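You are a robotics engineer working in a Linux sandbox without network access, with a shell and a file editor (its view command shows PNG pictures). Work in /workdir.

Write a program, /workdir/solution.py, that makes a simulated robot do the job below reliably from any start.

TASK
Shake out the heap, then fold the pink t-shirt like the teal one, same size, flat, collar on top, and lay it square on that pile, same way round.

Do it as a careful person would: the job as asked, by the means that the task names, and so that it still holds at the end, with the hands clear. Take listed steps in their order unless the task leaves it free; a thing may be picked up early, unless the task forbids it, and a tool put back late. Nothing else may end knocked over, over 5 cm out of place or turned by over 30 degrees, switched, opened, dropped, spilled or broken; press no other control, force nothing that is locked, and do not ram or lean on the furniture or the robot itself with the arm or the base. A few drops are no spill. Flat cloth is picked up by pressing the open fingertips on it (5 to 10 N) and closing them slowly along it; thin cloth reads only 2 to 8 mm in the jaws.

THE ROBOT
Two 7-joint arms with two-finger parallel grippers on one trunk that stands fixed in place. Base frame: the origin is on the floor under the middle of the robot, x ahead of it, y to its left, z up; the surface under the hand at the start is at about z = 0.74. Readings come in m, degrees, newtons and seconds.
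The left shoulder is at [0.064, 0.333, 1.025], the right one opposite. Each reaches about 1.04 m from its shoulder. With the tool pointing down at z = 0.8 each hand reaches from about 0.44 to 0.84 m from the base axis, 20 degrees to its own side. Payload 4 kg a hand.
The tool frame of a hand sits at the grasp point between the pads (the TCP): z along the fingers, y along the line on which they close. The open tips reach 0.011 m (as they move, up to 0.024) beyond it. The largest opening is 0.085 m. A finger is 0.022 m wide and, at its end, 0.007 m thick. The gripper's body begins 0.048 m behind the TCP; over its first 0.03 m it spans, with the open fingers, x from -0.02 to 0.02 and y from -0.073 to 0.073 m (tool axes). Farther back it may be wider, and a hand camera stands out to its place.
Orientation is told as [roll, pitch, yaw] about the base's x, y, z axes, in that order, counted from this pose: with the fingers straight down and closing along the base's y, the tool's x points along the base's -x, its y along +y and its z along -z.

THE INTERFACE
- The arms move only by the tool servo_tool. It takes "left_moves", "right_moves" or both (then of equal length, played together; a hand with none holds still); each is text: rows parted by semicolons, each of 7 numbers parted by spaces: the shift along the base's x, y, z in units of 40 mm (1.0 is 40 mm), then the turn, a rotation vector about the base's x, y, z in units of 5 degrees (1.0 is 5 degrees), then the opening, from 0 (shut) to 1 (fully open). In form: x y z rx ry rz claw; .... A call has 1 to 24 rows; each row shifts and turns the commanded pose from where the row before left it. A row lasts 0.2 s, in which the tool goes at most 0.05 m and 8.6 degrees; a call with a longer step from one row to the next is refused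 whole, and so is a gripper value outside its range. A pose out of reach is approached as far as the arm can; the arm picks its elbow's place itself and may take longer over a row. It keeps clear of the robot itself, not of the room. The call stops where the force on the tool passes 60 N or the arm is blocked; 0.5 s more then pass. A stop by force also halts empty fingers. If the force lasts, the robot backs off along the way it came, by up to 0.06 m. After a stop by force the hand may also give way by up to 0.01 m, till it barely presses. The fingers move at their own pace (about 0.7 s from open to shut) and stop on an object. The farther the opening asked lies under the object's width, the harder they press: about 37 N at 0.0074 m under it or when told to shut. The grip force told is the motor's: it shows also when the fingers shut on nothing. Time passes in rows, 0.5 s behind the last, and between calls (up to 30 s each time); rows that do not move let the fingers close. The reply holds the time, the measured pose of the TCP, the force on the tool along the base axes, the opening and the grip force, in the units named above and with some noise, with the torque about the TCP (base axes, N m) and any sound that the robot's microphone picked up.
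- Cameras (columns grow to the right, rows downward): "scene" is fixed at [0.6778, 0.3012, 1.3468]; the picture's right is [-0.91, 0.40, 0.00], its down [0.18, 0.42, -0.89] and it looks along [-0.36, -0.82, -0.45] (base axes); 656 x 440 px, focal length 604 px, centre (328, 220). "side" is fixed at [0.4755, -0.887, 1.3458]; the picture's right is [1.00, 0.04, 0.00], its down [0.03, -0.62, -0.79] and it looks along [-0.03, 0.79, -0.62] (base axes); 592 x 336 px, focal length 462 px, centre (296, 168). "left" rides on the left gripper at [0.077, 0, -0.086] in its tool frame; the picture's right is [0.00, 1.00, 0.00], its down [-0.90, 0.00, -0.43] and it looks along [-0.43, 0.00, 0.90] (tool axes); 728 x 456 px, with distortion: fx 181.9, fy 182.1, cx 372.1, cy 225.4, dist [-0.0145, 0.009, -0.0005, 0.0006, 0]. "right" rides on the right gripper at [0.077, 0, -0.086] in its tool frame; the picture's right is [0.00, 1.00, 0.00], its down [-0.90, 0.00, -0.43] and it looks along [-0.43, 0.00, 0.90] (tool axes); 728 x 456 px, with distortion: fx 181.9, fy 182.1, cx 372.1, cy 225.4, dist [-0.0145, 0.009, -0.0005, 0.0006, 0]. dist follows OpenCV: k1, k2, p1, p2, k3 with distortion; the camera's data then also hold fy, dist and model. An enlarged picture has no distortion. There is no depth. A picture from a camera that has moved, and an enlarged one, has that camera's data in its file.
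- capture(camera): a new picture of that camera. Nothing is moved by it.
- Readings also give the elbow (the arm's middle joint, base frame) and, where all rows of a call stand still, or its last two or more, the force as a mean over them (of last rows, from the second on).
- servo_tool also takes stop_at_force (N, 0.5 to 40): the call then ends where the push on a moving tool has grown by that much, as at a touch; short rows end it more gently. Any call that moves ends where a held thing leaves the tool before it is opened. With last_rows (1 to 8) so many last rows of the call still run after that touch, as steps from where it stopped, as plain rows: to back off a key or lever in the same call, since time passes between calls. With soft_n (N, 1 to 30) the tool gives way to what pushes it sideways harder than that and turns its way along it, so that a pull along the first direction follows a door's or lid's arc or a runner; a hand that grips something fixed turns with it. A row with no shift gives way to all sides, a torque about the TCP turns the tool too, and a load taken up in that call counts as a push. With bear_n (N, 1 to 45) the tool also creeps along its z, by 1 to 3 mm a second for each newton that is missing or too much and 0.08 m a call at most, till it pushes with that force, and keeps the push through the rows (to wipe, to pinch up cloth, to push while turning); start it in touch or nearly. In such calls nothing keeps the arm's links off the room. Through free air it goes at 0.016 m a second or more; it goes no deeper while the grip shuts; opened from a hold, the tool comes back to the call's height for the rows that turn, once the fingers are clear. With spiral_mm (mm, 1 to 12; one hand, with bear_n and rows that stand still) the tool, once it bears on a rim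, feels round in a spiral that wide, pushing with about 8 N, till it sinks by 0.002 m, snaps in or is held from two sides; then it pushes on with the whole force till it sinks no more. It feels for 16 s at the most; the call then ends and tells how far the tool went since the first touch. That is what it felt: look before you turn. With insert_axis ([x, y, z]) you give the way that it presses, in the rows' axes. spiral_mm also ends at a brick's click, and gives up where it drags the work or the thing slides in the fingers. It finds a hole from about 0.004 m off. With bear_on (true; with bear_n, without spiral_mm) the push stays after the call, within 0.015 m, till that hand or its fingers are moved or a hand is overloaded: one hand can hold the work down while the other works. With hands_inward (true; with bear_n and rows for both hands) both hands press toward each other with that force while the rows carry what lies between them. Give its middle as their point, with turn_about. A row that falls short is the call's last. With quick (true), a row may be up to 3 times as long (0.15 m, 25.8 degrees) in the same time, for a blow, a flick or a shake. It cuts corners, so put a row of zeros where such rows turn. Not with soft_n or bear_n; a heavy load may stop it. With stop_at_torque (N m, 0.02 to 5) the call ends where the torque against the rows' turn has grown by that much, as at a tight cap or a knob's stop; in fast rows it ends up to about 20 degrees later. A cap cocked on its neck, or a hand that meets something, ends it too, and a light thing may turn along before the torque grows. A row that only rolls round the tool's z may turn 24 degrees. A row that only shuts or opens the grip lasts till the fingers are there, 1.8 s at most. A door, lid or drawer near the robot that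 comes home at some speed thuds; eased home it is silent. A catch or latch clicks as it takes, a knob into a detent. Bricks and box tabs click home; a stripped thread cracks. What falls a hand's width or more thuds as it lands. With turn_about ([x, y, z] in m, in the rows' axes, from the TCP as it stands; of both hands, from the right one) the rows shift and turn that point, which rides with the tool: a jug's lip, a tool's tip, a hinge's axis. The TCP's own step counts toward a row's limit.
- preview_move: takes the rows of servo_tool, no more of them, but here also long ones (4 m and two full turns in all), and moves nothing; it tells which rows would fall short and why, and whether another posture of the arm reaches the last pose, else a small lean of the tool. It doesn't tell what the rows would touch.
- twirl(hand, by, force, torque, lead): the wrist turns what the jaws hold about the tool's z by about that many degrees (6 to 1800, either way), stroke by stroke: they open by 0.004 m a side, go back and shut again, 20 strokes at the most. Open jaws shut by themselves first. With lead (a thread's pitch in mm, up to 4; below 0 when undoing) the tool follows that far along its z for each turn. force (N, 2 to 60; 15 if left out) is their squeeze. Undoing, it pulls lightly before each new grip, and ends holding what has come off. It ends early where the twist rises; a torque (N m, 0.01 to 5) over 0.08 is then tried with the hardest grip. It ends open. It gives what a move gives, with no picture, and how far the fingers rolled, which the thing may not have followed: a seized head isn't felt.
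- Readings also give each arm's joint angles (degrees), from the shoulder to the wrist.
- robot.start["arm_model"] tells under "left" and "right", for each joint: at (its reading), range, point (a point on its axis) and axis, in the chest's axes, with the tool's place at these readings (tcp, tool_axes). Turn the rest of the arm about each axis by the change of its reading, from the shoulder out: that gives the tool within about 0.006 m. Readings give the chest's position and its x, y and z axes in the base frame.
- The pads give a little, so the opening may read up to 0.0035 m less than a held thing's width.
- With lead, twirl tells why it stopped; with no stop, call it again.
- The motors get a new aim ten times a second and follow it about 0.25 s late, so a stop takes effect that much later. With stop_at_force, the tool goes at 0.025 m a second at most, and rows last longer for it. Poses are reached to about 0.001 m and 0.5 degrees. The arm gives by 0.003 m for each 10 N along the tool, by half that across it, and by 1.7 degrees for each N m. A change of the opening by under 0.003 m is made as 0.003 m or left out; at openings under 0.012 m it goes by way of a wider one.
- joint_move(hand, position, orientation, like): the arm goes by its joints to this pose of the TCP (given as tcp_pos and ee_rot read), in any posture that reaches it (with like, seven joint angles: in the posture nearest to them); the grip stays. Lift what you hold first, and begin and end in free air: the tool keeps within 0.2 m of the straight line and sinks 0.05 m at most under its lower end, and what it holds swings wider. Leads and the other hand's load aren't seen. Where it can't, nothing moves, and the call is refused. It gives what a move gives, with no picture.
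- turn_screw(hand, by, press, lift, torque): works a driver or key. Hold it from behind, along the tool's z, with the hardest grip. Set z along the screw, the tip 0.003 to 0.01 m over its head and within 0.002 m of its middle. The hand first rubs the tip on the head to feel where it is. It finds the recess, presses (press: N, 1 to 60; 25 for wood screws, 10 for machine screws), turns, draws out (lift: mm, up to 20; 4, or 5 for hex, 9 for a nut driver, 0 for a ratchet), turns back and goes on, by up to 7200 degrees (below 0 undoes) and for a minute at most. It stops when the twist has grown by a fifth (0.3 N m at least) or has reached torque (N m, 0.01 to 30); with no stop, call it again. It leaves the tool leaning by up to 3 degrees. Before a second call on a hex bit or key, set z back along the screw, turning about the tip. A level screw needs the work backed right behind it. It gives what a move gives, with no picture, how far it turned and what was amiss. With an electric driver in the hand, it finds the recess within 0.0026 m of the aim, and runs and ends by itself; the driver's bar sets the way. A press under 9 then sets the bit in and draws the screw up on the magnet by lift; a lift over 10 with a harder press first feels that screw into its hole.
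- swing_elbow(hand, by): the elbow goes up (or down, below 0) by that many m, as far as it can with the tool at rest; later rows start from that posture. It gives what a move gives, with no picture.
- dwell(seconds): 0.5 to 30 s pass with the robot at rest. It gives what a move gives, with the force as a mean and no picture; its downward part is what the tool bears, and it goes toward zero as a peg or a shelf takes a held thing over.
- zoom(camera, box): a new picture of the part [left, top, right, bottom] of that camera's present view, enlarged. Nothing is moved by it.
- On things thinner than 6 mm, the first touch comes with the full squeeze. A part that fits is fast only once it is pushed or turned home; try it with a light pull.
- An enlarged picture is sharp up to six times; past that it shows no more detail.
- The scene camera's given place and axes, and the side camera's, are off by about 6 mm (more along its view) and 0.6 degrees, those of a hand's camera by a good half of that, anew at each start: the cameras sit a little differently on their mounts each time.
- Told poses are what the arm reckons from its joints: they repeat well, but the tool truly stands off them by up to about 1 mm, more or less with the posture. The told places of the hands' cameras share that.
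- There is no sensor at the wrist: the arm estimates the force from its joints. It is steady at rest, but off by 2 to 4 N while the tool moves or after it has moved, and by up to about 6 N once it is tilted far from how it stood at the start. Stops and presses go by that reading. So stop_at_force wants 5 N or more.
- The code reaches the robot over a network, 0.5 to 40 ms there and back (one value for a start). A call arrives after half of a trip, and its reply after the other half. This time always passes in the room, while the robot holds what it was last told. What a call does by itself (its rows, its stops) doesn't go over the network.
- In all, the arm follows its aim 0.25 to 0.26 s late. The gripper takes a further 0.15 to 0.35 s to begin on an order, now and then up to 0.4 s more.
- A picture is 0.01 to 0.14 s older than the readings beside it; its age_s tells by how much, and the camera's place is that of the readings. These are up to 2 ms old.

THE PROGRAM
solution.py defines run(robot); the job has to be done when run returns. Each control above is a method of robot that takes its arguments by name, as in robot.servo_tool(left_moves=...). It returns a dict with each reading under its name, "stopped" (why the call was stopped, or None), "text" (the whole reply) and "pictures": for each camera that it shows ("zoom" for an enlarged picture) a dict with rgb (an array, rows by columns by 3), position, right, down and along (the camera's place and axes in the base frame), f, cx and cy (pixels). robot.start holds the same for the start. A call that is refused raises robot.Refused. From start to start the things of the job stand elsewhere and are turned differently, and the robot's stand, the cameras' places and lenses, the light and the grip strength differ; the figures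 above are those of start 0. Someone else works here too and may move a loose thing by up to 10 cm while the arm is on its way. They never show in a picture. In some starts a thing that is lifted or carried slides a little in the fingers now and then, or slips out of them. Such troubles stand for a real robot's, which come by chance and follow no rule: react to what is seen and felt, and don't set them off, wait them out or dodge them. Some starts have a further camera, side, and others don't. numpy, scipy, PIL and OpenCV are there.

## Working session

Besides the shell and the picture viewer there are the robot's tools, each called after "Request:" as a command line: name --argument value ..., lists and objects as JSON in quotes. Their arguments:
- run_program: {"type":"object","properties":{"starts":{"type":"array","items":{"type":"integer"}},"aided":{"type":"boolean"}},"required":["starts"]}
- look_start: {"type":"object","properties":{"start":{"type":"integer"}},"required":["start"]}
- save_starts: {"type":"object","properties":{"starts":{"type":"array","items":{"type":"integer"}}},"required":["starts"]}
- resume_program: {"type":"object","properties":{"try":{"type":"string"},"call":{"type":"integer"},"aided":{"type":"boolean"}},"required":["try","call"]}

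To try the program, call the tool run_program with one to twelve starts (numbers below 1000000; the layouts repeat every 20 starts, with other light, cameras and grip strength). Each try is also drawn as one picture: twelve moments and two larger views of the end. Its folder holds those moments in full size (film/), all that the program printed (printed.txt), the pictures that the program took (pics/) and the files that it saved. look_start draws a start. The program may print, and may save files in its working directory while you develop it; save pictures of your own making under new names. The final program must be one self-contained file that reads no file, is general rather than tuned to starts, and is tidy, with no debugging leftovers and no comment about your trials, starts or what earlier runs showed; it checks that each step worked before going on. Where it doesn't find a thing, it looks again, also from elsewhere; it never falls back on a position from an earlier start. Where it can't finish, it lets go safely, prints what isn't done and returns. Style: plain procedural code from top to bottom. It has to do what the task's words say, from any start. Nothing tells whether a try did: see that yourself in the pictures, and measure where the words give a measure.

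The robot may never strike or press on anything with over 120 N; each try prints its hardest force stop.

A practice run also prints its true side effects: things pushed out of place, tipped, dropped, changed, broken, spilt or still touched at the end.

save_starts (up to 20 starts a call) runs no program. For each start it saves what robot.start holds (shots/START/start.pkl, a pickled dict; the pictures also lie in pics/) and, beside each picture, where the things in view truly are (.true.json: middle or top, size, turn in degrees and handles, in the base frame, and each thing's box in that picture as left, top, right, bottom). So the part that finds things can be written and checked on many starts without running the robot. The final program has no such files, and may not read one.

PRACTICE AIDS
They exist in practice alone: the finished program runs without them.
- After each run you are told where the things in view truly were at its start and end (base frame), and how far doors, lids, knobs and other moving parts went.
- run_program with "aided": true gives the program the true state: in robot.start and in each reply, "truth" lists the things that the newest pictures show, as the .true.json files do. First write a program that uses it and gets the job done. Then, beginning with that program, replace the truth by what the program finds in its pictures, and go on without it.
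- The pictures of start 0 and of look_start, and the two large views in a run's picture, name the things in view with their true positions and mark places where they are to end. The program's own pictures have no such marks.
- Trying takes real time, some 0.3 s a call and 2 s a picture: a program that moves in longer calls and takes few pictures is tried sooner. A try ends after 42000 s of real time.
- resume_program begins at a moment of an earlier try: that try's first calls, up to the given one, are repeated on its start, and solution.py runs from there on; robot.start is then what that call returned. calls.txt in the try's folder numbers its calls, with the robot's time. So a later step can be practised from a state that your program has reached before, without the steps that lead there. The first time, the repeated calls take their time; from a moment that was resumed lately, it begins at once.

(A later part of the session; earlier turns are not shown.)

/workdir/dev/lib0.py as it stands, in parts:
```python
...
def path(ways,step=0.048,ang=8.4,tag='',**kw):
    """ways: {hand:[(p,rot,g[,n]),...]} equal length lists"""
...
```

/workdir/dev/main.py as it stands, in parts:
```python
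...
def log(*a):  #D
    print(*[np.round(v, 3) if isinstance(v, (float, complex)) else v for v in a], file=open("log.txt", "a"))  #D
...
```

View /workdir/view/a.png

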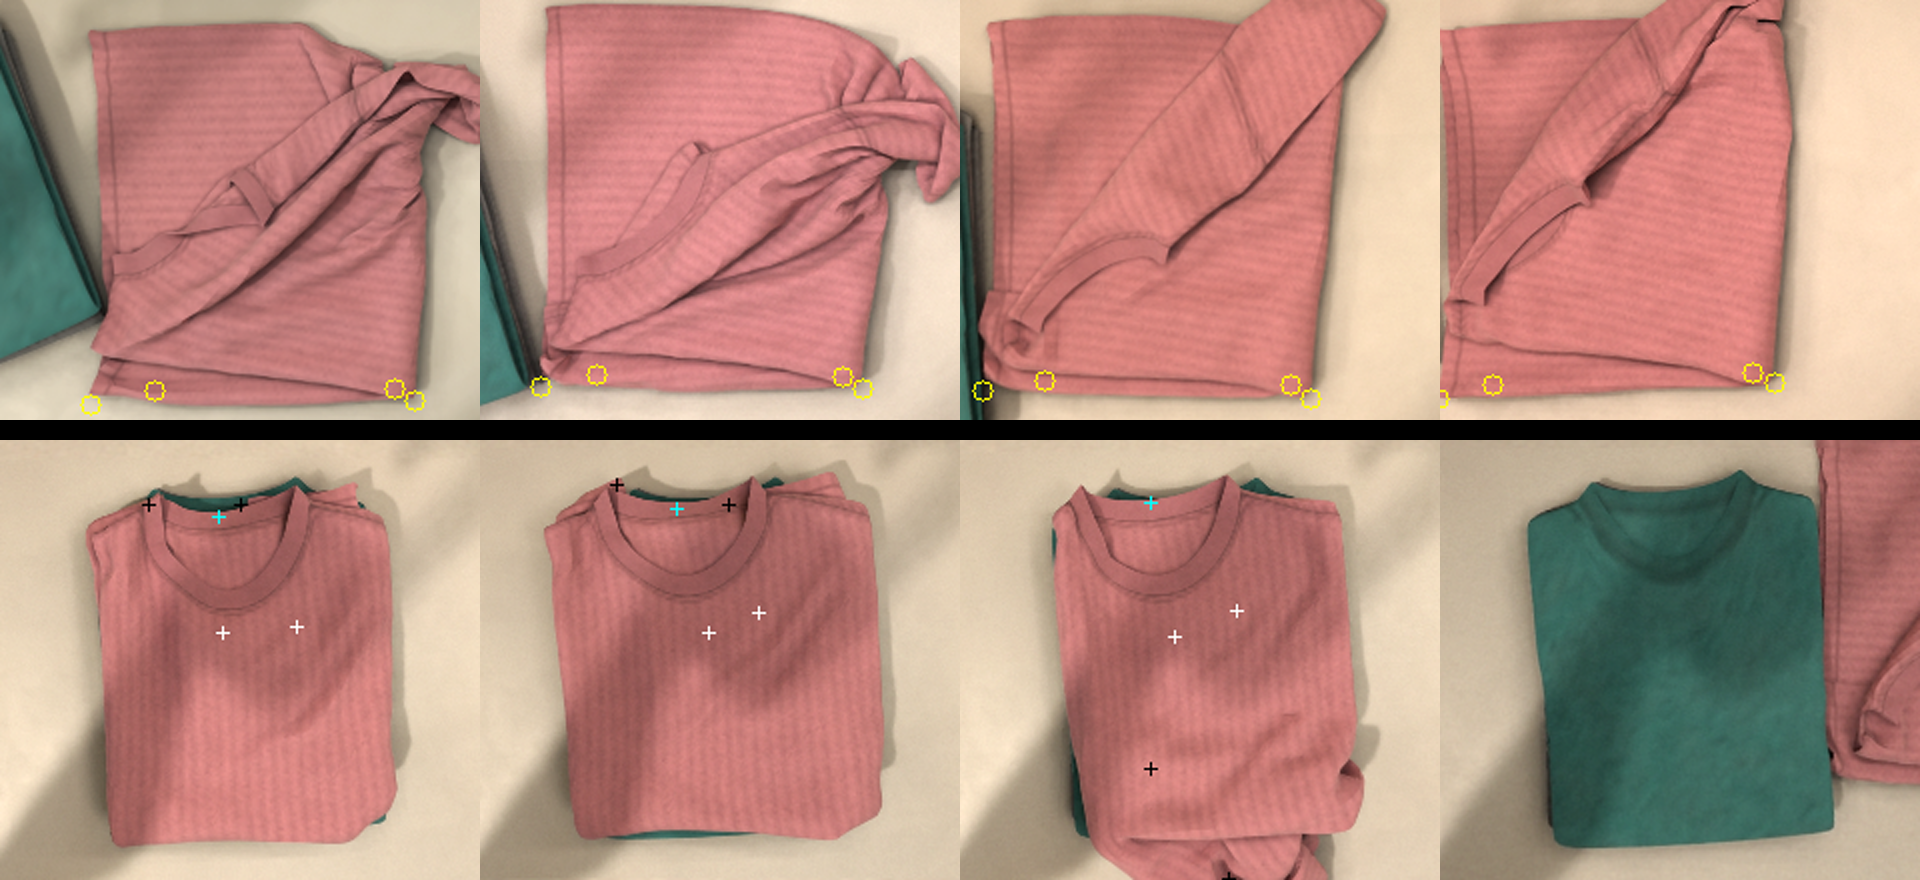

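```bash
cd /workdir; python3 - <<'EOF'
import re,glob,collections,numpy as np
D=collections.defaultdict(list)
for f in glob.glob('runs/009_start*/log.txt'):
    for l in open(f):
        m=re.match(r"\[(.*?) ?(\d+)?r?\] real (\d+) sim [\d.]+ \(\+([\d.]+)\)",l)
        if m: D[m[1]].append((int(m[2] or 0),int(m[3]),float(m[4])))
for k,v in D.items():
    v=np.array(v); print(f'{k:10s} n={len(v):3d} rows {v[:,0].mean():4.1f} real med {np.median(v[:,1]):4.0f} max {v[:,1].max():4.0f} sum {v[:,1].sum():6.0f} sim med {np.median(v[:,2]):.1f} max {v[:,2].max():.1f}')
print(sorted(collections.Counter(x[2] for x in D['shut']).items()))
print(sorted(collections.Counter(x[2] for x in D['shut on']).items()))
print(sorted(collections.Counter(x[2] for x in D['let go']).items()))
EOF
for k in 0 8; do grep -v "^ *pic" runs/009_start$k/log.txt | awk '/^\[/{t=$1" "$2" "$NF} /^     [lr]:/{ if (t ~ /shut|down/) print t,$1,$2,$3,$4,$5,$6,$7,$8}' | tail -22 | tr -d ','; echo; done
```

```text
lookout    n=196 rows  0.0 real med   10 max   83 sum   2337 sim med 3.6 max 10.6
feel       n= 96 rows  7.9 real med    7 max   17 sum    794 sim med 1.9 max 4.9
           n=139 rows  1.0 real med    4 max    8 sum    554 sim med 1.5 max 2.8
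watch      n= 34 rows  5.0 real med   16 max   20 sum    511 sim med 4.1 max 5.1
heap       n=  6 rows 10.0 real med   88 max  164 sum    645 sim med 2.6 max 3.4
shut       n= 84 rows  8.0 real med  224 max  527 sum  19120 sim med 4.2 max 7.7
hang       n= 29 rows 17.7 real med  270 max  473 sum   8425 sim med 6.0 max 14.1
bundle     n=  8 rows 10.6 real med  216 max  320 sum   1757 sim med 3.3 max 4.4
let go     n= 61 rows 10.0 real med   93 max  165 sum   5870 sim med 3.9 max 4.7
over       n= 84 rows  5.6 real med   34 max  162 sum   3511 sim med 2.7 max 5.7
down       n= 82 rows  2.0 real med   34 max   90 sum   3182 sim med 0.9 max 2.0
drag       n= 21 rows  6.9 real med  115 max  193 sum   2498 sim med 3.1 max 5.3
spread     n= 20 rows  6.2 real med  102 max  274 sum   2306 sim med 2.3 max 3.0
stretch    n= 56 rows  1.0 real med   24 max   65 sum   1572 sim med 0.7 max 1.6
lay        n= 19 rows 11.0 real med  122 max  179 sum   2343 sim med 2.9 max 3.8
empty      n=  6 rows  1.8 real med   47 max  121 sum    318 sim med 1.4 max 2.2
put down   n=  5 rows  7.0 real med  283 max  723 sum   1862 sim med 3.2 max 8.8
clear      n=  9 rows  2.0 real med    3 max   51 sum    109 sim med 1.0 max 1.5
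shut on    n= 29 rows  2.0 real med   38 max   88 sum   1318 sim med 0.9 max 1.7
lift       n= 20 rows  7.8 real med   87 max  174 sum   1966 sim med 2.8 max 3.8
swing      n= 15 rows 10.6 real med   99 max  145 sum   1569 sim med 3.3 max 4.3
carry      n=  4 rows 17.5 real med  130 max  169 sum    534 sim med 4.1 max 4.3
turn       n=  4 rows  4.0 real med   92 max  118 sum    374 sim med 2.5 max 2.5
over pile  n= 10 rows  4.3 real med   54 max  112 sum    640 sim med 1.5 max 2.9
flap       n= 10 rows  8.2 real med  111 max  122 sum   1070 sim med 2.9 max 3.2
panel      n= 10 rows  8.3 real med  129 max  159 sum   1289 sim med 3.0 max 3.5
lift again n=  6 rows  9.0 real med  134 max  161 sum    826 sim med 3.0 max 3.4
[(2.7, 3), (2.8, 1), (2.9, 3), (3.2, 1), (3.3, 5), (3.4, 1), (3.5, 3), (3.6, 2), (3.7, 11), (3.9, 8), (4.1, 3), (4.2, 3), (4.3, 4), (4.4, 3), (4.5, 2), (4.6, 1), (5.1, 1), (6.9, 19), (7.0, 8), (7.1, 1), (7.7, 1)]
[(0.9, 18), (1.0, 8), (1.1, 1), (1.4, 1), (1.7, 1)]
[(2.9, 1), (3.1, 5), (3.2, 8), (3.3, 6), (3.4, 1), (3.5, 2), (3.6, 4), (3.8, 1), (3.9, 10), (4.0, 6), (4.1, 8), (4.2, 2), (4.3, 3), (4.4, 1), (4.6, 2), (4.7, 1)]
[down 2r] (+0.9) r:[0.6799 -0.4871 0.7658] F[-2.6 3.2 11.3] w0.0476 g2.2
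[shut 8r] (+3.7) r:[0.6807 -0.4892 0.7708] F[3.3 2.3 8.8] w0.0084 g36.5
[down 2r] (+0.9) l:[0.4435 -0.4019 0.7685] F[-0.5 0.8 6.2] w0.0423 g0.5
[shut 8r] (+6.9) l:[0.4446 -0.4014 0.7711] F[0.9 -0.8 3.4] w0.0048 g36.6
[down 2r] (+0.9) r:[0.6718 -0.2161 0.7639] F[-0.8 0.2 5.0] w0.0476 g1.3
[shut 8r] (+3.3) r:[0.6716 -0.2159 0.7674] F[-2.3 1.4 4.7] w0.0036 g36.5
[down 2r] (+0.9) l:[0.4485 -0.3247 0.7664] F[0.9 0.4 5.4] w0.0423 g0.3
[shut 8r] (+6.9) l:[0.4486 -0.3244 0.7686] F[0.6 0.0 2.9] w0.0045 g5.6
[down 2r] (+0.9) r:[0.6611 -0.2405 0.7632] F[-1.0 0.0 5.1] w0.0476 g1.8
[shut 8r] (+3.5) r:[0.6616 -0.2402 0.7668] F[-1.4 -0.3 5.2] w0.0045 g36.3
[down 2r] (+0.9) l:[0.3937 -0.3893 0.7658] F[1.8 -0.8 4.9] w0.0428 g0.5
[shut 8r] (+7.0) l:[0.394 -0.39 0.768] F[1.0 0.4 3.0] w0.0036 g4.3
[down 2r] (+1.7) l:[0.6833 -0.3115 0.7735] F[0.7 0.5 -0.5] w0.0473 g0.0
[down 2r] (+1.7) r:[0.2559 -0.6674 0.7625] F[-1.8 3.9 6.1] w0.0479 g1.2
[shut 8r] (+7.7) l:[0.683 -0.3113 0.7791] F[0.6 -0.2 0.3] w0.0036 g37.0
[shut 8r] (+7.7) r:[0.2554 -0.6679 0.7662] F[-0.6 0.9 4.3] w0.0031 g7.0
[down 2r] (+0.9) l:[0.5501 -0.2126 0.7662] F[-0.8 0.6 5.9] w0.0381 g0.6
[down 2r] (+0.9) r:[0.5305 -0.813 0.7645] F[-1.4 1.5 4.8] w0.0384 g0.7
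[shut 8r] (+6.9) l:[0.5496 -0.2127 0.7681] F[0.7 0.5 1.6] w0.0036 g37.5
[shut 8r] (+6.9) r:[0.5302 -0.8132 0.7665] F[-2.3 0.4 0.6] w0.0036 g15.5
[down 2r] (+0.9) r:[0.4116 -0.8573 0.7656] F[-2.5 0.2 5.8] w0.0389 g1.5
[shut 8r] (+2.7) r:[0.4132 -0.8558 0.7671] F[-1.6 1.4 3.7] w0.0 g30.0

[shut on (+0.9) r:[0.5702 -0.8407 0.7679] F[1.0 0.4 2.6] w0.0047 g3.9
[down 2r] (+0.9) r:[0.4294 -0.8753 0.765] F[0.3 -0.3 6.6] w0.038 g0.7
[shut 8r] (+2.8) r:[0.4304 -0.8746 0.7668] F[1.7 -1.6 4.0] w0.0025 g36.1
[shut on (+0.9) r:[0.4304 -0.8741 0.7669] F[1.5 -2.3 3.5] w0.0025 g36.6
[down 2r] (+0.9) l:[0.3827 -0.247 0.7691] F[1.8 0.7 10.6] w0.0431 g2.5
[down 2r] (+0.9) r:[0.3777 -0.4913 0.7689] F[3.3 -0.5 14.8] w0.0445 g3.5
[shut 8r] (+4.2) l:[0.3813 -0.2483 0.773] F[1.9 -2.5 8.2] w0.0044 g37.3
[shut 8r] (+4.2) r:[0.3743 -0.4932 0.7725] F[1.9 -3.2 17.2] w0.004 g37.2
[shut on (+0.9) l:[0.3809 -0.2483 0.7732] F[2.0 -2.3 7.2] w0.0044 g36.7
[shut on (+0.9) r:[0.3745 -0.4932 0.7727] F[1.0 -3.7 14.9] w0.004 g36.7
[down 2r] (+1.6) l:[0.5778 0.0757 0.8074] F[-2.2 -3.8 13.4] w0.0435 g4.1
[down 2r] (+1.6) r:[0.3282 0.0594 0.8076] F[-0.6 -3.6 20.3] w0.0435 g5.0
[shut 8r] (+3.7) l:[0.5781 0.0751 0.8115] F[-0.9 -6.0 12.6] w0.008 g31.0
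[shut 8r] (+3.7) r:[0.3299 0.0591 0.81] F[0.5 -5.2 16.9] w0.0065 g29.5
[shut on (+1.0) l:[0.5779 0.0755 0.8117] F[-0.3 -6.3 11.3] w0.008 g30.6
[shut on (+1.0) r:[0.3299 0.0586 0.8102] F[0.7 -3.3 14.3] w0.0065 g28.3
[down 2r] (+1.0) l:[0.5887 0.0821 0.808] F[-4.0 -0.7 16.8] w0.0441 g5.0
[down 2r] (+1.0) r:[0.3368 0.0631 0.8073] F[-1.8 -4.0 19.5] w0.0441 g4.1
[shut 8r] (+6.9) l:[0.5903 0.0832 0.8116] F[0.1 -0.5 14.2] w0.0068 g20.9
[shut 8r] (+6.9) r:[0.3376 0.0631 0.81] F[1.0 -3.6 15.0] w0.0065 g14.8
[shut on (+1.0) l:[0.5902 0.0832 0.8118] F[0.5 -0.8 12.5] w0.0065 g21.0
[shut on (+1.0) r:[0.3376 0.0631 0.81] F[1.1 -3.6 14.9] w0.0065 g15.1
```

```bash
cd /workdir; cat > dev/logs.py <<'EOF'
import re,glob,numpy as np
def calls(run):
    out=[]
    for l in open(run+'/log.txt'):
        m=re.match(r"\[(.*?) ?(\d+)?r?\] real (\d+) sim ([\d.]+) \(\+([\d.]+)\)(.*)",l)
        if m: out.append(dict(tag=m[1],rows=int(m[2] or 0),real=int(m[3]),t=float(m[4]),dt=float(m[5]),stop=m[6].strip(),h={}))
        m=re.match(r"\s+([lr]):\[(.*?)\] F\[(.*?)\] w([\d.-]+) g([\d.-]+) q\[(.*?)\] \[(.*?)\]",l)
        if m: f=lambda s:np.array([float(v) for v in s.replace(',',' ').split()]); out[-1]['h'][m[1]]=dict(p=f(m[2]),F=f(m[3]),w=float(m[4]),g=float(m[5]),q=f(m[6]),o=f(m[7]))
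    return out
EOF
python3 - <<'EOF'
import sys; sys.path.insert(0,'dev')
from logs import *
rows=[]
for r in sorted(glob.glob('runs/009_start*')):
    C=calls(r)
    for i,c in enumerate(C):
        if c['tag']=='shut':
            for h,v in c['h'].items():
                nx=[d for d in C[i+1:i+5] if h in d['h'] and d['tag']!='shut on'][:2]
                d0=C[i-1]['h'].get(h)
                if v['g']<25 or v['w']<0.001: rows.append(f"{r[-2:]} {h} Fz{d0['F'][2]:.0f} tilt{v['o'][1]:.0f} dt{c['dt']} w{v['w']*1000:.1f} g{v['g']:.0f} -> "+' '.join(f"{d['tag']} w{d['h'][h]['w']*1000:.1f} g{d['h'][h]['g']:.0f}" for d in nx))
print('\n'.join(rows))
EOF
grep -B8 "left the tool" runs/009_start3/log.txt | cut -c1-140 | head -14;  grep -B12 -m1 "TROUBLE" runs/009_start5/log.txt | grep -v "pic\|kept" | cut -c1-200
```

```text
t0 l Fz5 tilt14 dt6.9 w4.5 g6 -> spread w3.9 g4 lay w3.9 g4
t0 l Fz5 tilt18 dt7.0 w3.6 g4 -> spread w2.5 g37 lay w2.5 g36
t0 r Fz6 tilt-1 dt7.7 w3.1 g7 -> lift w3.1 g6 stretch w3.1 g6
t0 r Fz5 tilt0 dt6.9 w3.6 g16 -> lift w3.1 g16 swing w3.1 g15
t0 r Fz6 tilt0 dt2.7 w0.0 g30 -> empty w67.5 g0 clear w67.5 g0
t1 r Fz10 tilt-3 dt3.7 w6.0 g19 -> hang w5.6 g18 drag w5.6 g18
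t1 l Fz5 tilt20 dt6.9 w6.7 g8 -> spread w6.5 g6 lay w6.5 g6
t1 r Fz11 tilt-13 dt4.3 w4.8 g20 -> hang w4.8 g19 drag w4.8 g19
t1 l Fz7 tilt8 dt3.3 w6.7 g23 -> spread w6.5 g22 lay w6.5 g22
t1 r Fz2 tilt26 dt7.0 w3.6 g4 -> lift w3.6 g4 stretch w3.6 g4
t1 r Fz7 tilt0 dt6.9 w0.0 g1 -> empty w67.9 g0 clear w67.9 g0
10 r Fz7 tilt0 dt3.2 w2.3 g23 -> hang w2.0 g24 drag w2.0 g24
10 l Fz7 tilt0 dt7.0 w2.9 g8 -> spread w2.3 g6 lay w2.9 g7
10 l Fz4 tilt16 dt4.1 w3.2 g24 -> lift w3.2 g24 swing w3.2 g24
10 r Fz9 tilt0 dt4.1 w3.6 g24 -> lift w3.2 g24 stretch w3.2 g24
10 l Fz4 tilt0 dt6.9 w3.2 g9 -> lift w2.9 g8 swing w2.9 g8
10 r Fz5 tilt7 dt6.9 w4.4 g6 -> lift w4.0 g6 stretch w4.0 g6
10 r Fz6 tilt0 dt3.7 w3.6 g24 -> hang w3.6 g24 drag w3.6 g24
10 l Fz1 tilt16 dt4.2 w2.3 g24 -> spread w2.3 g23
10 l Fz7 tilt31 dt4.5 w3.2 g24 -> lift w3.2 g24 swing w3.2 g24
10 r Fz5 tilt33 dt4.5 w4.0 g24 -> lift w4.0 g24 stretch w4.0 g24
10 l Fz15 tilt40 dt5.1 w3.2 g24 -> lift w2.9 g24 swing w2.9 g24
10 r Fz16 tilt7 dt5.1 w3.6 g24 -> lift w3.2 g24 stretch w3.2 g24
10 l Fz11 tilt14 dt3.9 w4.0 g24 -> lift w4.0 g24 swing w3.6 g23
10 r Fz6 tilt3 dt3.9 w3.6 g24 -> lift w3.6 g24 swing w3.2 g24
10 r Fz11 tilt0 dt2.7 w2.0 g24 -> carry w1.6 g24 let go w38.7 g0
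10 l Fz4 tilt0 dt6.9 w4.0 g24 -> lift w4.0 g24 turn w4.0 g24
10 r Fz13 tilt10 dt6.9 w6.8 g8 -> lift w4.8 g4 turn w4.8 g4
10 l Fz5 tilt0 dt3.9 w4.0 g24 -> lift again w3.6 g23 over pile w3.6 g24
10 r Fz20 tilt0 dt3.9 w3.2 g24 -> lift again w2.9 g24 over pile w2.9 g24
10 l Fz4 tilt0 dt3.7 w5.2 g16 -> lift again w4.8 g15 over pile w4.8 g15
10 r Fz15 tilt0 dt3.7 w6.4 g24 -> lift again w4.8 g22 over pile w4.8 g22
t2 r Fz8 tilt0 dt6.9 w3.6 g14 -> hang w3.6 g13 drag w3.6 g14
t2 r Fz8 tilt-23 dt7.0 w3.6 g14 -> hang w3.6 g14 drag w3.6 g14
t2 l Fz4 tilt39 dt6.9 w3.6 g16 -> lift w3.6 g17 swing w3.3 g15
t2 r Fz16 tilt2 dt6.9 w5.9 g17 -> lift w4.0 g43 turn w4.0 g43
t3 r Fz2 tilt0 dt3.7 w14.4 g18 -> hang w13.2 g16 bundle w12.9 g16
t3 r Fz8 tilt0 dt3.9 w4.5 g24 -> hang w4.5 g23 drag w4.5 g23
t3 l Fz8 tilt5 dt3.7 w3.6 g22 -> spread w3.6 g22 lay w3.6 g22
t3 r Fz11 tilt-19 dt4.3 w3.9 g23 -> hang w3.9 g23 drag w3.9 g23
t3 l Fz7 tilt28 dt7.0 w6.9 g6 -> spread w0.0 g16 empty w68.1 g0
t3 r Fz7 tilt22 dt4.2 w3.6 g23 -> hang w3.6 g23 drag w3.6 g23
t3 l Fz4 tilt16 dt3.3 w6.0 g15 -> spread w6.0 g15
t4 l Fz7 tilt19 dt6.9 w6.8 g8 -> spread w5.2 g4 lay w5.2 g3
t4 l Fz2 tilt25 dt6.9 w8.1 g7 -> spread w6.8 g4
t4 r Fz9 tilt0 dt7.1 w4.0 g8 -> lift w4.0 g8 stretch w4.0 g9
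t4 r Fz7 tilt1 dt6.9 w2.9 g5 -> carry w1.6 g30 let go w38.4 g0
t4 r Fz12 tilt5 dt4.6 w6.8 g16 -> lift w5.2 g28 turn w5.2 g29
t4 l Fz4 tilt0 dt6.9 w7.5 g8 -> lift again w6.4 g5 over pile w6.4 g4
t5 r Fz8 tilt0 dt6.9 w3.1 g18 -> hang w3.1 g16 drag w3.1 g16
t5 l Fz3 tilt35 dt3.7 w0.0 g29 -> empty w34.0 g0
t7 r Fz11 tilt0 dt7.0 w6.4 g9 -> hang w3.9 g40 drag w3.9 g40
t8 r Fz5 tilt0 dt3.6 w0.0 g30 -> empty w67.6 g0 clear w67.6 g0
t8 r Fz4 tilt0 dt3.6 w0.0 g30 -> empty w68.0 g0 clear w68.0 g0
t8 r Fz7 tilt0 dt3.4 w8.0 g22 -> hang w7.2 g21 bundle w7.2 g20
t8 r Fz14 tilt0 dt6.9 w6.1 g4 -> hang w3.6 g36 drag w3.6 g37
t8 l Fz9 tilt12 dt7.0 w4.0 g9 -> spread w3.6 g9
t8 l Fz8 tilt16 dt7.0 w4.0 g14 -> lift w3.6 g13 swing w3.6 g13
t8 r Fz6 tilt5 dt7.0 w5.1 g5 -> lift w3.2 g37 swing w3.2 g37
t8 l Fz17 tilt0 dt6.9 w6.8 g21 -> lift again w5.1 g37 over pile w5.1 g36
t8 r Fz20 tilt0 dt6.9 w6.5 g15 -> lift again w4.7 g37 over pile w4.7 g37
  tip (0.496-0.373j) (0.063-0.998j)
[over 4r] real 56 sim 157.5 (+1.8)  
     l:[0.4971, -0.3734, 0.7918] F[3.0, 0.0, 0.2] w0.0423 g0.0 q[41, 79, -57, 35, 49, 54, 15] [-83.  28.   0.]
[down 2r] real 24 sim 158.4 (+0.9)  
     l:[0.4967, -0.3739, 0.7684] F[2.6, 0.9, 6.9] w0.0429 g0.4 q[41, 81, -58, 36, 52, 52, 14] [-83.  28.   0.]
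[shut 8r] real 280 sim 165.4 (+7.0)  
     l:[0.4976, -0.3734, 0.771] F[4.7, -1.0, 5.2] w0.0069 g5.8 q[41, 81, -58, 35, 52, 52, 15] [-83.  28.   0.]
   pic 092_left.png tip held {'own_corners': [[0.446, -0.381, 0.743], [0.493, -0.554, 0.767], [0.537, -0.522, 1.307], [0.564, -0.387, 0.749]
[spread 7r] real 157 sim 167.7 (+2.3) stopped in row 7 (left hand): the held thing left the tool; the commanded pose is now the measured one
     l:[0.3524, -0.2167, 1.3514] F[4.0, 1.3, 0.0] w0.0 g16.5 q[12, 22, -77, 62, 34, 57, -13] [-68.  55.   0.] 
     r:[0.3528, -0.9018, 1.3541] F[-1.4, -2.0, -0.4] w0.0039 g22.7 q[-66, 23, -10, 35, 10, 78, -8] [-67.  43.   1.]
TROUBLE stopped in row 7 (left hand): the held thing left the tool; the commanded pose is now the measured one
     r:[0.6083, -0.9836, 0.7729] F[1.2, 1.0, -2.6] w0.0462 g0.2 q[-56, 76, -25, 35, 35, 44, -18] [-54.  31.   0.]
     SHORT 0.017 []
[down 2r] real 27 sim 144.4 (+1.6)  
     l:[0.2653, -0.5091, 0.7747] F[0.1, 0.4, 2.7] w0.0473 g0.0 q[74, 76, -27, 37, 54, 43, -47] [-59.  34.   0.] 
     r:[0.6123, -0.9902, 0.778] F[0.4, 1.5, 1.6] w0.0462 g0.0 q[-56, 75, -24, 36, 35, 41, -19] [-54.  31.   0.]
     SHORT 0.017 []
[shut 8r] real 115 sim 148.1 (+3.7)  
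     l:[0.2651, -0.5102, 0.7797] F[-0.6, 0.6, 2.6] w0.0 g28.8 q[74, 76, -27, 37, 54, 43, -47] [-58.  35.  -0.] 
     r:[0.6126, -0.9902, 0.7825] F[0.5, 1.0, 1.8] w0.0017 g40.9 q[-56, 75, -24, 36, 35, 41, -19] [-54.  32.  -0.]
[shut on 2r] real 32 sim 149.0 (+0.9)  
     l:[0.2649, -0.5103, 0.7807] F[-0.3, 0.0, 2.1] w0.0 g28.8 q[74, 76, -27, 37, 54, 43, -47] [-58.  35.  -0.] 
     r:[0.6126, -0.9902, 0.7836] F[0.8, 1.0, 1.5] w0.0017 g40.6 q[-56, 74, -24, 36, 35, 42, -19] [-54.  32.  -0.]
TROUBLE the cloth is not in the fingers
```

```bash
cd /workdir; ls; ls dev runs; wc -l dev/*.py; sed -n 1,330p dev/main.py
```

```text
dev
pics
runs
shots
solution.py
start0
view
dev:
__pycache__
brief.sh
draw.py
fit.py
kin.py
lib0.py
lib1.py
logs.py
main.py
main_r1.py
mock.py
mock0.py
mosaic.py
replay.py
see.py
util.py

runs:
002_start0
003_start0
003_start1
003_start3
003_start4
004_start0
004_start1
005_start0
005_start1
005_start10
005_start11
005_start2
005_start3
005_start4
005_start5
005_start6
005_start7
005_start8
005_start9
006_start12
006_start13
007_start14
008_start12
008_start13
008_start14
008_start15
008_start16
008_start17
008_start18
008_start19
009_start0
009_start1
009_start10
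009_start11
009_start2
009_start3
009_start4
009_start5
009_start6
009_start7
009_start8
009_start9
    31 dev/draw.py
    73 dev/fit.py
    36 dev/kin.py
    58 dev/lib0.py
   170 dev/lib1.py
     9 dev/logs.py
   975 dev/main.py
   975 dev/main_r1.py
   164 dev/mock.py
    56 dev/mock0.py
    11 dev/mosaic.py
    20 dev/replay.py
    59 dev/see.py
    48 dev/util.py
  2685 total
"""Shake out the pink t-shirt, fold it like the teal one and lay it on that pile.

Places on the table are complex numbers, x + iy in the base frame. Places on the shirt are
complex too: the way up from the hem + i times the way out from the middle.
"""
import cv2
import numpy as np
from scipy.spatial.transform import Rotation
import os, time, traceback, pickle  #D
cv2.setNumThreads(1)
np.set_printoptions(precision=3, suppress=True, linewidth=200)  #D

HANDS = ("left", "right")
LOOK = {"left": ([0.44, 0.0, 1.17], [26, 25, -38, 56, 20, 102, -57]),
        "right": ([0.42, -0.62, 1.22], [-64, 29, -56, 42, 25, 114, 24])}
TIP = 0.02            # cloth is held this far beyond the TCP
WRIST = 0.33          # from there back to the wrist
REACH = 0.95          # from the shoulder to a place on the table

RES, X0, Y0, NX, NY = 0.002, 0.10, -1.36, 450, 830
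GX, GY = np.meshgrid(X0 + RES * np.arange(NX), Y0 + RES * np.arange(NY), indexing="ij")
GRID = GX + 1j * GY

HEM, ARMPIT, CUFF, SLEEVE = 0.247j, 0.409 + 0.247j, 0.395 + 0.297j, 0.534 + 0.362j
SHOULDER, NECK, COLLAR, NAPE = 0.621 + 0.183j, 0.660 + 0.091j, 0.676 + 0.077j, 0.657 + 0j
OUTLINE = [0j, HEM, ARMPIT, CUFF, SLEEVE, SHOULDER, NECK, COLLAR, 0.66 + 0.04j, NAPE]
SHEET = 0.2 - 0.55j   # where a drawing of the shirt lies in the grid

now = {}


class Trouble(Exception):
    """A step did not go as planned."""


def log(*a):  #D
    print(*[np.round(v, 3) if isinstance(v, (float, complex)) else v for v in a], file=open("log.txt", "a"))  #D
def told(tag, hands):  #D
    t = time.time(); r = now  #D
    log(f"[{tag}] real {t - now['last']:.0f} sim {r['time']:.1f} (+{r['time'] - now['sim']:.1f})", r.get("stopped") or "", *[f"\n     {h[0]}:{r[h + '_tcp_pos']} F{r[h + '_ft_force']} w{r[h + '_grip_width']} g{r[h + '_gripper_force']} q{np.round(r[h + '_joint angles']).astype(int).tolist()} {np.round(now['aim'][h][3:6])}" for h in hands])  #D
    now["last"], now["sim"] = t, r["time"]  #D
def truth(name="pink"):  #D
    t = now.get("truth") or []  #D
    return next((x for x in (t["things"] if isinstance(t, dict) else t) if name in x["name"]), {})  #D
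def late(limit):  #D
    if time.time() - now["t0"] > limit: raise TimeoutError("late")  #D
def variant(*options, by=1):  #D
    return options[now["id"] // by % len(options)]  #D
def keep(tag, seen, fit=None, spots=()):  #D
    now["kept"] += 1; name = f"{now['kept']:02d}_{tag}"  #D
    im = np.clip(seen["view"], 0, 255).astype(np.uint8)  #D
    cv2.imwrite(f"v{name}.png", im[..., ::-1]); pickle.dump((fit, spots, truth(), now.get("crease")), open(f"v{name}.pkl", "wb"))  #D
    log("  kept", name, "area", seen["mask"].sum() * RES ** 2, {k: v for k, v in truth().items() if k != "box"})  #D


# ---------------------------------------------------------------- moving the hands

def turned(state):
    """Orientation of a hand state: x, y, z of the grip, heading, tilt, lean, opening."""
    return Rotation.from_euler("ZXY", [state[3], state[5], -state[4]], degrees=True) * Rotation.from_euler("z", 180, degrees=True)


def pointing(state):
    heading, tilt, lean = np.radians(state[3:6])
    flat = (np.sin(tilt) + 1j * np.cos(tilt) * np.sin(lean)) * np.exp(1j * heading)
    return np.array([flat.real, flat.imag, -np.cos(tilt) * np.cos(lean)])


def tcp(state):
    return state[:3] - TIP * pointing(state)


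def xyz(spot, height):
    return np.array([spot.real, spot.imag, height])


def unit(z):
    return z / (np.abs(z) + 1e-12)


def degrees(z):
    return float(np.degrees(np.angle(z)))


def outward(hand, spot):
    """From the shoulder to a place on the table."""
    return spot - complex(*now["shoulder"][hand][:2])


def reaches(hand, spot):
    return np.linalg.norm(xyz(spot, now["table"] + 0.01) - now["shoulder"][hand]) < REACH


def strain(hand, states):
    """How far the wrist is outside its easy reach."""
    span = np.linalg.norm(states[:3].T - WRIST * pointing(states).T - now["shoulder"][hand], axis=-1)
    return abs(span - np.clip(span, 0.39, 0.70))


def within_reach(hand, state):
    """Keep clear of the wall shelf, and swing the hand till its wrist is in easy reach."""
    state = state.copy()
    state[0] = min(state[0], np.interp(state[2] - now["table"], [0.50, 0.54, 0.60, 0.63], [0.82, 0.73, 0.70, 0.60]))
    free = np.array([1.0, 1.0, np.clip((state[2] - now["table"] - 0.03) / 0.1, 0, 1)])
    for _ in range(60):
        excess, *swung = strain(hand, state[:, None] + 0.1 * np.eye(7, 4, -2) * [0, 1, 1, 1])
        gain = free * (np.array(swung) - excess) / 0.1
        if excess < 0.001 or np.linalg.norm(gain) < 4e-4:
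            break
        state[3:6] -= min(excess / np.linalg.norm(gain), 2) * gain / np.linalg.norm(gain)
    return state


def way(place=None, heading=None, tilt=None, lean=None, grip=None, rows=1):
    """A waypoint; what is left out stays as it is."""
    return np.array([*([np.nan] * 3 if place is None else place), heading, tilt, lean, grip, rows], float)


def steps_of(states):
    turns = [turned(s) for s in states]
    return [(tcp(b) - tcp(a), (rb * ra.inv()).as_rotvec(degrees=True))
            for a, b, ra, rb in zip(states, states[1:], turns, turns[1:])]


def resume(hand):
    """Carry on from where the hand truly is."""
    pose = Rotation.from_euler("xyz", now[hand + "_ee_rot"], degrees=True)
    heading, lean, tilt = (pose * Rotation.from_euler("z", 180, degrees=True)).as_euler("ZXY", degrees=True)
    state = now["aim"][hand]
    state[3:6] = state[3] + (heading - state[3] + 180) % 360 - 180, -tilt, lean
    state[:3] = np.array(now[hand + "_tcp_pos"]) + TIP * pointing(state)


def move(ways, step=0.048, tag="", **options):
    """Lead the hands through their waypoints together, by at most step in a row."""
    quick = step > 0.05
    swing = min(25, 170 * step)
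    path = {h: [now["aim"][h]] for h in ways}
    for leg in zip(*ways.values()):
        ends = {h: within_reach(h, np.where(np.isnan(w[:7]), path[h][-1], w[:7])) for h, w in zip(ways, leg)}
        rows = int(max(w[7] for w in leg))
        for _ in range(6):
            part = {h: [within_reach(h, s) for s in np.linspace(path[h][-1], ends[h], rows + 1)[1:]] for h in ways}
            worst = max(max(np.linalg.norm(shift) / step, np.linalg.norm(turn) / swing)
                        for h in ways for shift, turn in steps_of(path[h][-1:] + part[h]))
            if worst <= 1:
                break
            rows = int(np.ceil(rows * worst))
        for h in ways:
            path[h] += part[h]
    for first in range(0, len(path[h]) - 1, 24):
        moves = {}
        for h in ways:
            part = path[h][first:first + 25]
            moves[h + "_moves"] = ";".join(" ".join(f"{v:.4f}" for v in [*shift / 0.04, *turn / 5, s[6]])
                                           for (shift, turn), s in zip(steps_of(part), part[1:]))
            now["aim"][h] = part[-1].copy()
        now.update(now["robot"].servo_tool(**moves, **options, **({"quick": True} if quick else {})))
        told(f"{tag} {len(part) - 1}r", ways)  #D
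        miss = max(np.linalg.norm(tcp(now["aim"][h]) - now[h + "_tcp_pos"]) for h in ways)
        if miss > 0.012: log("     SHORT", miss, [l for l in now["text"].split("\n") if not l.startswith(("left_", "right_", "chest", "time", "left joint", "right joint", "truth"))][:4])  #D
        if now["stopped"] or miss > 0.012:
            for h in ways:
                resume(h)
        if "stop_at_force" not in options and (now["stopped"] or miss > 0.04):
            raise Trouble(now["stopped"] or "a hand fell short")


def here(hand):
    return now["aim"][hand][:3].copy()


def to_lookout(hand):
    """Open the hand and hold it over the table, with the elbow out to its own side."""
    place, posture = LOOK[hand]
    state = np.array([*place, 0, 5, 0, now["aim"][hand][6]], float)
    state[2] += now["table"] - 0.74
    now.update(now["robot"].joint_move(hand=hand, position=tcp(state).tolist(), like=posture,
                                       orientation=turned(state).as_euler("xyz", degrees=True).tolist()))
    now["aim"][hand] = state
    told("lookout", [hand])  #D
    if now["stopped"]:
        resume(hand)
        raise Trouble(now["stopped"])
    if state[6] < 1:
        move({hand: [way(grip=1)]})


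def feel_height(hand, spot, about):
    """Height of a surface, by touching it with the shut fingers."""
    heading = degrees(outward(hand, spot))
    move({hand: [way(xyz(spot, about + 0.06), heading, 0, 0, 0)]}, 0.1, tag="feel")
    move({hand: [way(xyz(spot, about + 0.025))]}, stop_at_force=6, tag="feel")
    before = now[hand + "_ft_force"][2]
    if not now["stopped"]:
        move({hand: [way(xyz(spot, about - 0.02), rows=24)]}, stop_at_force=5, tag="feel")
    height = now[hand + "_tcp_pos"][2] - 0.024
    log("  felt", height, now[hand + "_ft_force"][2] - before)  #D
    if not now["stopped"]:
        raise Trouble("no surface where one was expected")
    move({hand: [way(xyz(spot, about + 0.2))]}, 0.1, tag="feel")
    return height


def holds(hand):
    return now[hand + "_grip_width"] > 0.0008


def check_hold(hands):
    if not all(holds(h) for h in hands):
        raise Trouble("the cloth is not in the fingers")


def shut(hands):
    move({h: [way(here(h) + [0, 0, 0.0008], grip=0), way(here(h) + [0, 0, 0.004], rows=7)] for h in hands}, tag="shut")
    if variant(0, 0, 1) or any(now[h + "_grip_width"] > 0.016 for h in hands):
        move({h: [way(here(h) + [0, 0, 0.001], rows=2)] for h in hands}, tag="shut on")


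def pinch(targets, opening=0.55, surface=None, over=0.05):
    """Press the open fingertips on the cloth and shut them. Targets: spot, heading, tilt."""
    surface = now["table"] if surface is None else surface
    length = np.interp(opening, [0, 0.25, 0.5, 0.75, 1], [0.024, 0.0239, 0.0222, 0.0179, 0.0107]) - TIP
    down = {}
    for h, (spot, heading, tilt) in targets.items():
        state = within_reach(h, np.array([*xyz(spot, surface + 0.01), heading, tilt, 0, opening]))
        tilt = np.radians(state[4])
        ahead = 0.011 * np.cos(tilt) * np.clip(state[4] / 20, -1, 1) - length * np.sin(tilt)
        state[:3] = xyz(spot + ahead * np.exp(1j * np.radians(state[3])),
                        surface + length * np.cos(tilt) + 0.011 * abs(np.sin(tilt)) - 0.002)
        down[h] = state
    move({h: [way(s[:3] + [0, 0, over + 0.05], *s[3:]), way(s[:3] + [0, 0, 0.028], *s[3:])] for h, s in down.items()}, 0.12, tag="over")
    move({h: [way(s[:3], *s[3:], rows=2)] for h, s in down.items()}, tag="down")
    shut(targets)
    check_hold(targets)


def let_go(away, opening=0.5):
    """Open the fingers, then draw each hand off the way that away gives for it."""
    move({h: [way(here(h) + [0, 0, 0.0005], grip=opening), way(here(h) + xyz(0.004 * d, 0.003), rows=5),
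              way(here(h) + xyz(0.02 * d, 0.03), rows=2), way(here(h) + xyz(0.03 * d, 0.17))] for h, d in away.items()}, 0.08, tag="let go")


# ---------------------------------------------------------------- seeing

def project(camera, points):
    offset = np.asarray(points, float) - camera["position"]
    depth = offset @ camera["along"]
    depth = np.where(depth > 1e-3, depth, np.nan)
    x, y = offset @ camera["right"] / depth, offset @ camera["down"] / depth
    if camera.get("dist") is not None:
        k1, k2, p1, p2, k3 = camera["dist"]
        r2 = np.where(x * x + y * y > 7, np.nan, x * x + y * y)
        scale = 1 + k1 * r2 + k2 * r2 ** 2 + k3 * r2 ** 3
        x, y = (x * scale + 2 * p1 * x * y + p2 * (r2 + 2 * x * x),
                y * scale + p1 * (r2 + 2 * y * y) + 2 * p2 * x * y)
    pixels = np.stack([camera["f"] * x + camera["cx"], camera.get("fy", camera["f"]) * y + camera["cy"]], -1)
    return np.nan_to_num(pixels, nan=-9).astype(np.float32)


def blur(a, sigma):
    if np.iscomplexobj(a):
        return blur(a.real, sigma) + 1j * blur(a.imag, sigma)
    return cv2.GaussianBlur(a.astype(np.float32), (0, 0), sigma)


def colours(camera, points):
    pixels = project(camera, points)
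    return cv2.remap(blur(camera["rgb"], 0.3 + camera["f"] / 1500), pixels[..., 0], pixels[..., 1], cv2.INTER_LINEAR)


def picture(hand, box=None):
    if box is None:
        reply = now["robot"].capture(camera=hand)
    else:
        reply = now["robot"].zoom(camera=hand, box=[int(v) for v in box])
    now["truth"] = reply.get("truth")  #D
    return reply["pictures"][hand if box is None else "zoom"]


def snap(hand, tag):  #D
    picture(hand); log("   pic", sorted(os.listdir("pics"))[-1], tag, {k: v for k, v in truth().items() if k in ("own_corners", "neck", "lies_open")})  #D


def snaps(tag):  #D
    for c in now["robot"].start["pictures"]: snap(c, tag)  #D


def is_pink(rgb):
    rgb = blur(rgb, 0.6) + 4
    red, yellow = np.log(rgb[..., 0] / rgb[..., 1]), np.log(rgb[..., 1] / rgb[..., 2])
    return (red - yellow > 0.2) & (red > 0.25) & (red < 1.0) & (yellow < 0.3) & (rgb[..., 0] > 35)


def is_teal(rgb):
    rgb = blur(rgb, 0.6) + 4
    return (np.log(rgb[..., 1] / rgb[..., 0]) > 0.2) & (rgb[..., 1] > 25)


def solid(mask):
    """The largest patch of a mask, with its holes filled."""
    mask = cv2.morphologyEx(mask.astype(np.uint8), cv2.MORPH_CLOSE, np.ones((3, 3), np.uint8))
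    rims = cv2.findContours(mask, cv2.RETR_EXTERNAL, cv2.CHAIN_APPROX_SIMPLE)[0]
    patch = np.zeros(mask.shape, np.uint8)
    if rims:
        cv2.drawContours(patch, [max(rims, key=cv2.contourArea)], -1, 1, -1)
    return patch > 0


def depth_in(mask):
    """How far each cell lies inside the mask; below zero outside it."""
    mask = mask.astype(np.uint8)
    inside, outside = (np.minimum(cv2.distanceTransform(m, cv2.DIST_L2, 5), 999) for m in (mask, 1 - mask))
    return RES * (inside - outside + 0.5 - mask)


def at(chart, spots, *more):
    spots = np.asarray(spots)
    rows = np.clip(((spots.real - X0) / RES + 0.5).astype(int), 0, NX - 1)
    columns = np.clip(((spots.imag - Y0) / RES + 0.5).astype(int), 0, NY - 1)
    return chart[(rows, columns, *more)]


def slope(chart):
    along_x, along_y = np.gradient(chart)
    return along_x + 1j * along_y


def plan_view(hand, height, colour, tiles=2):
    """The table from straight above, enlarged where the thing of that colour lies."""
```

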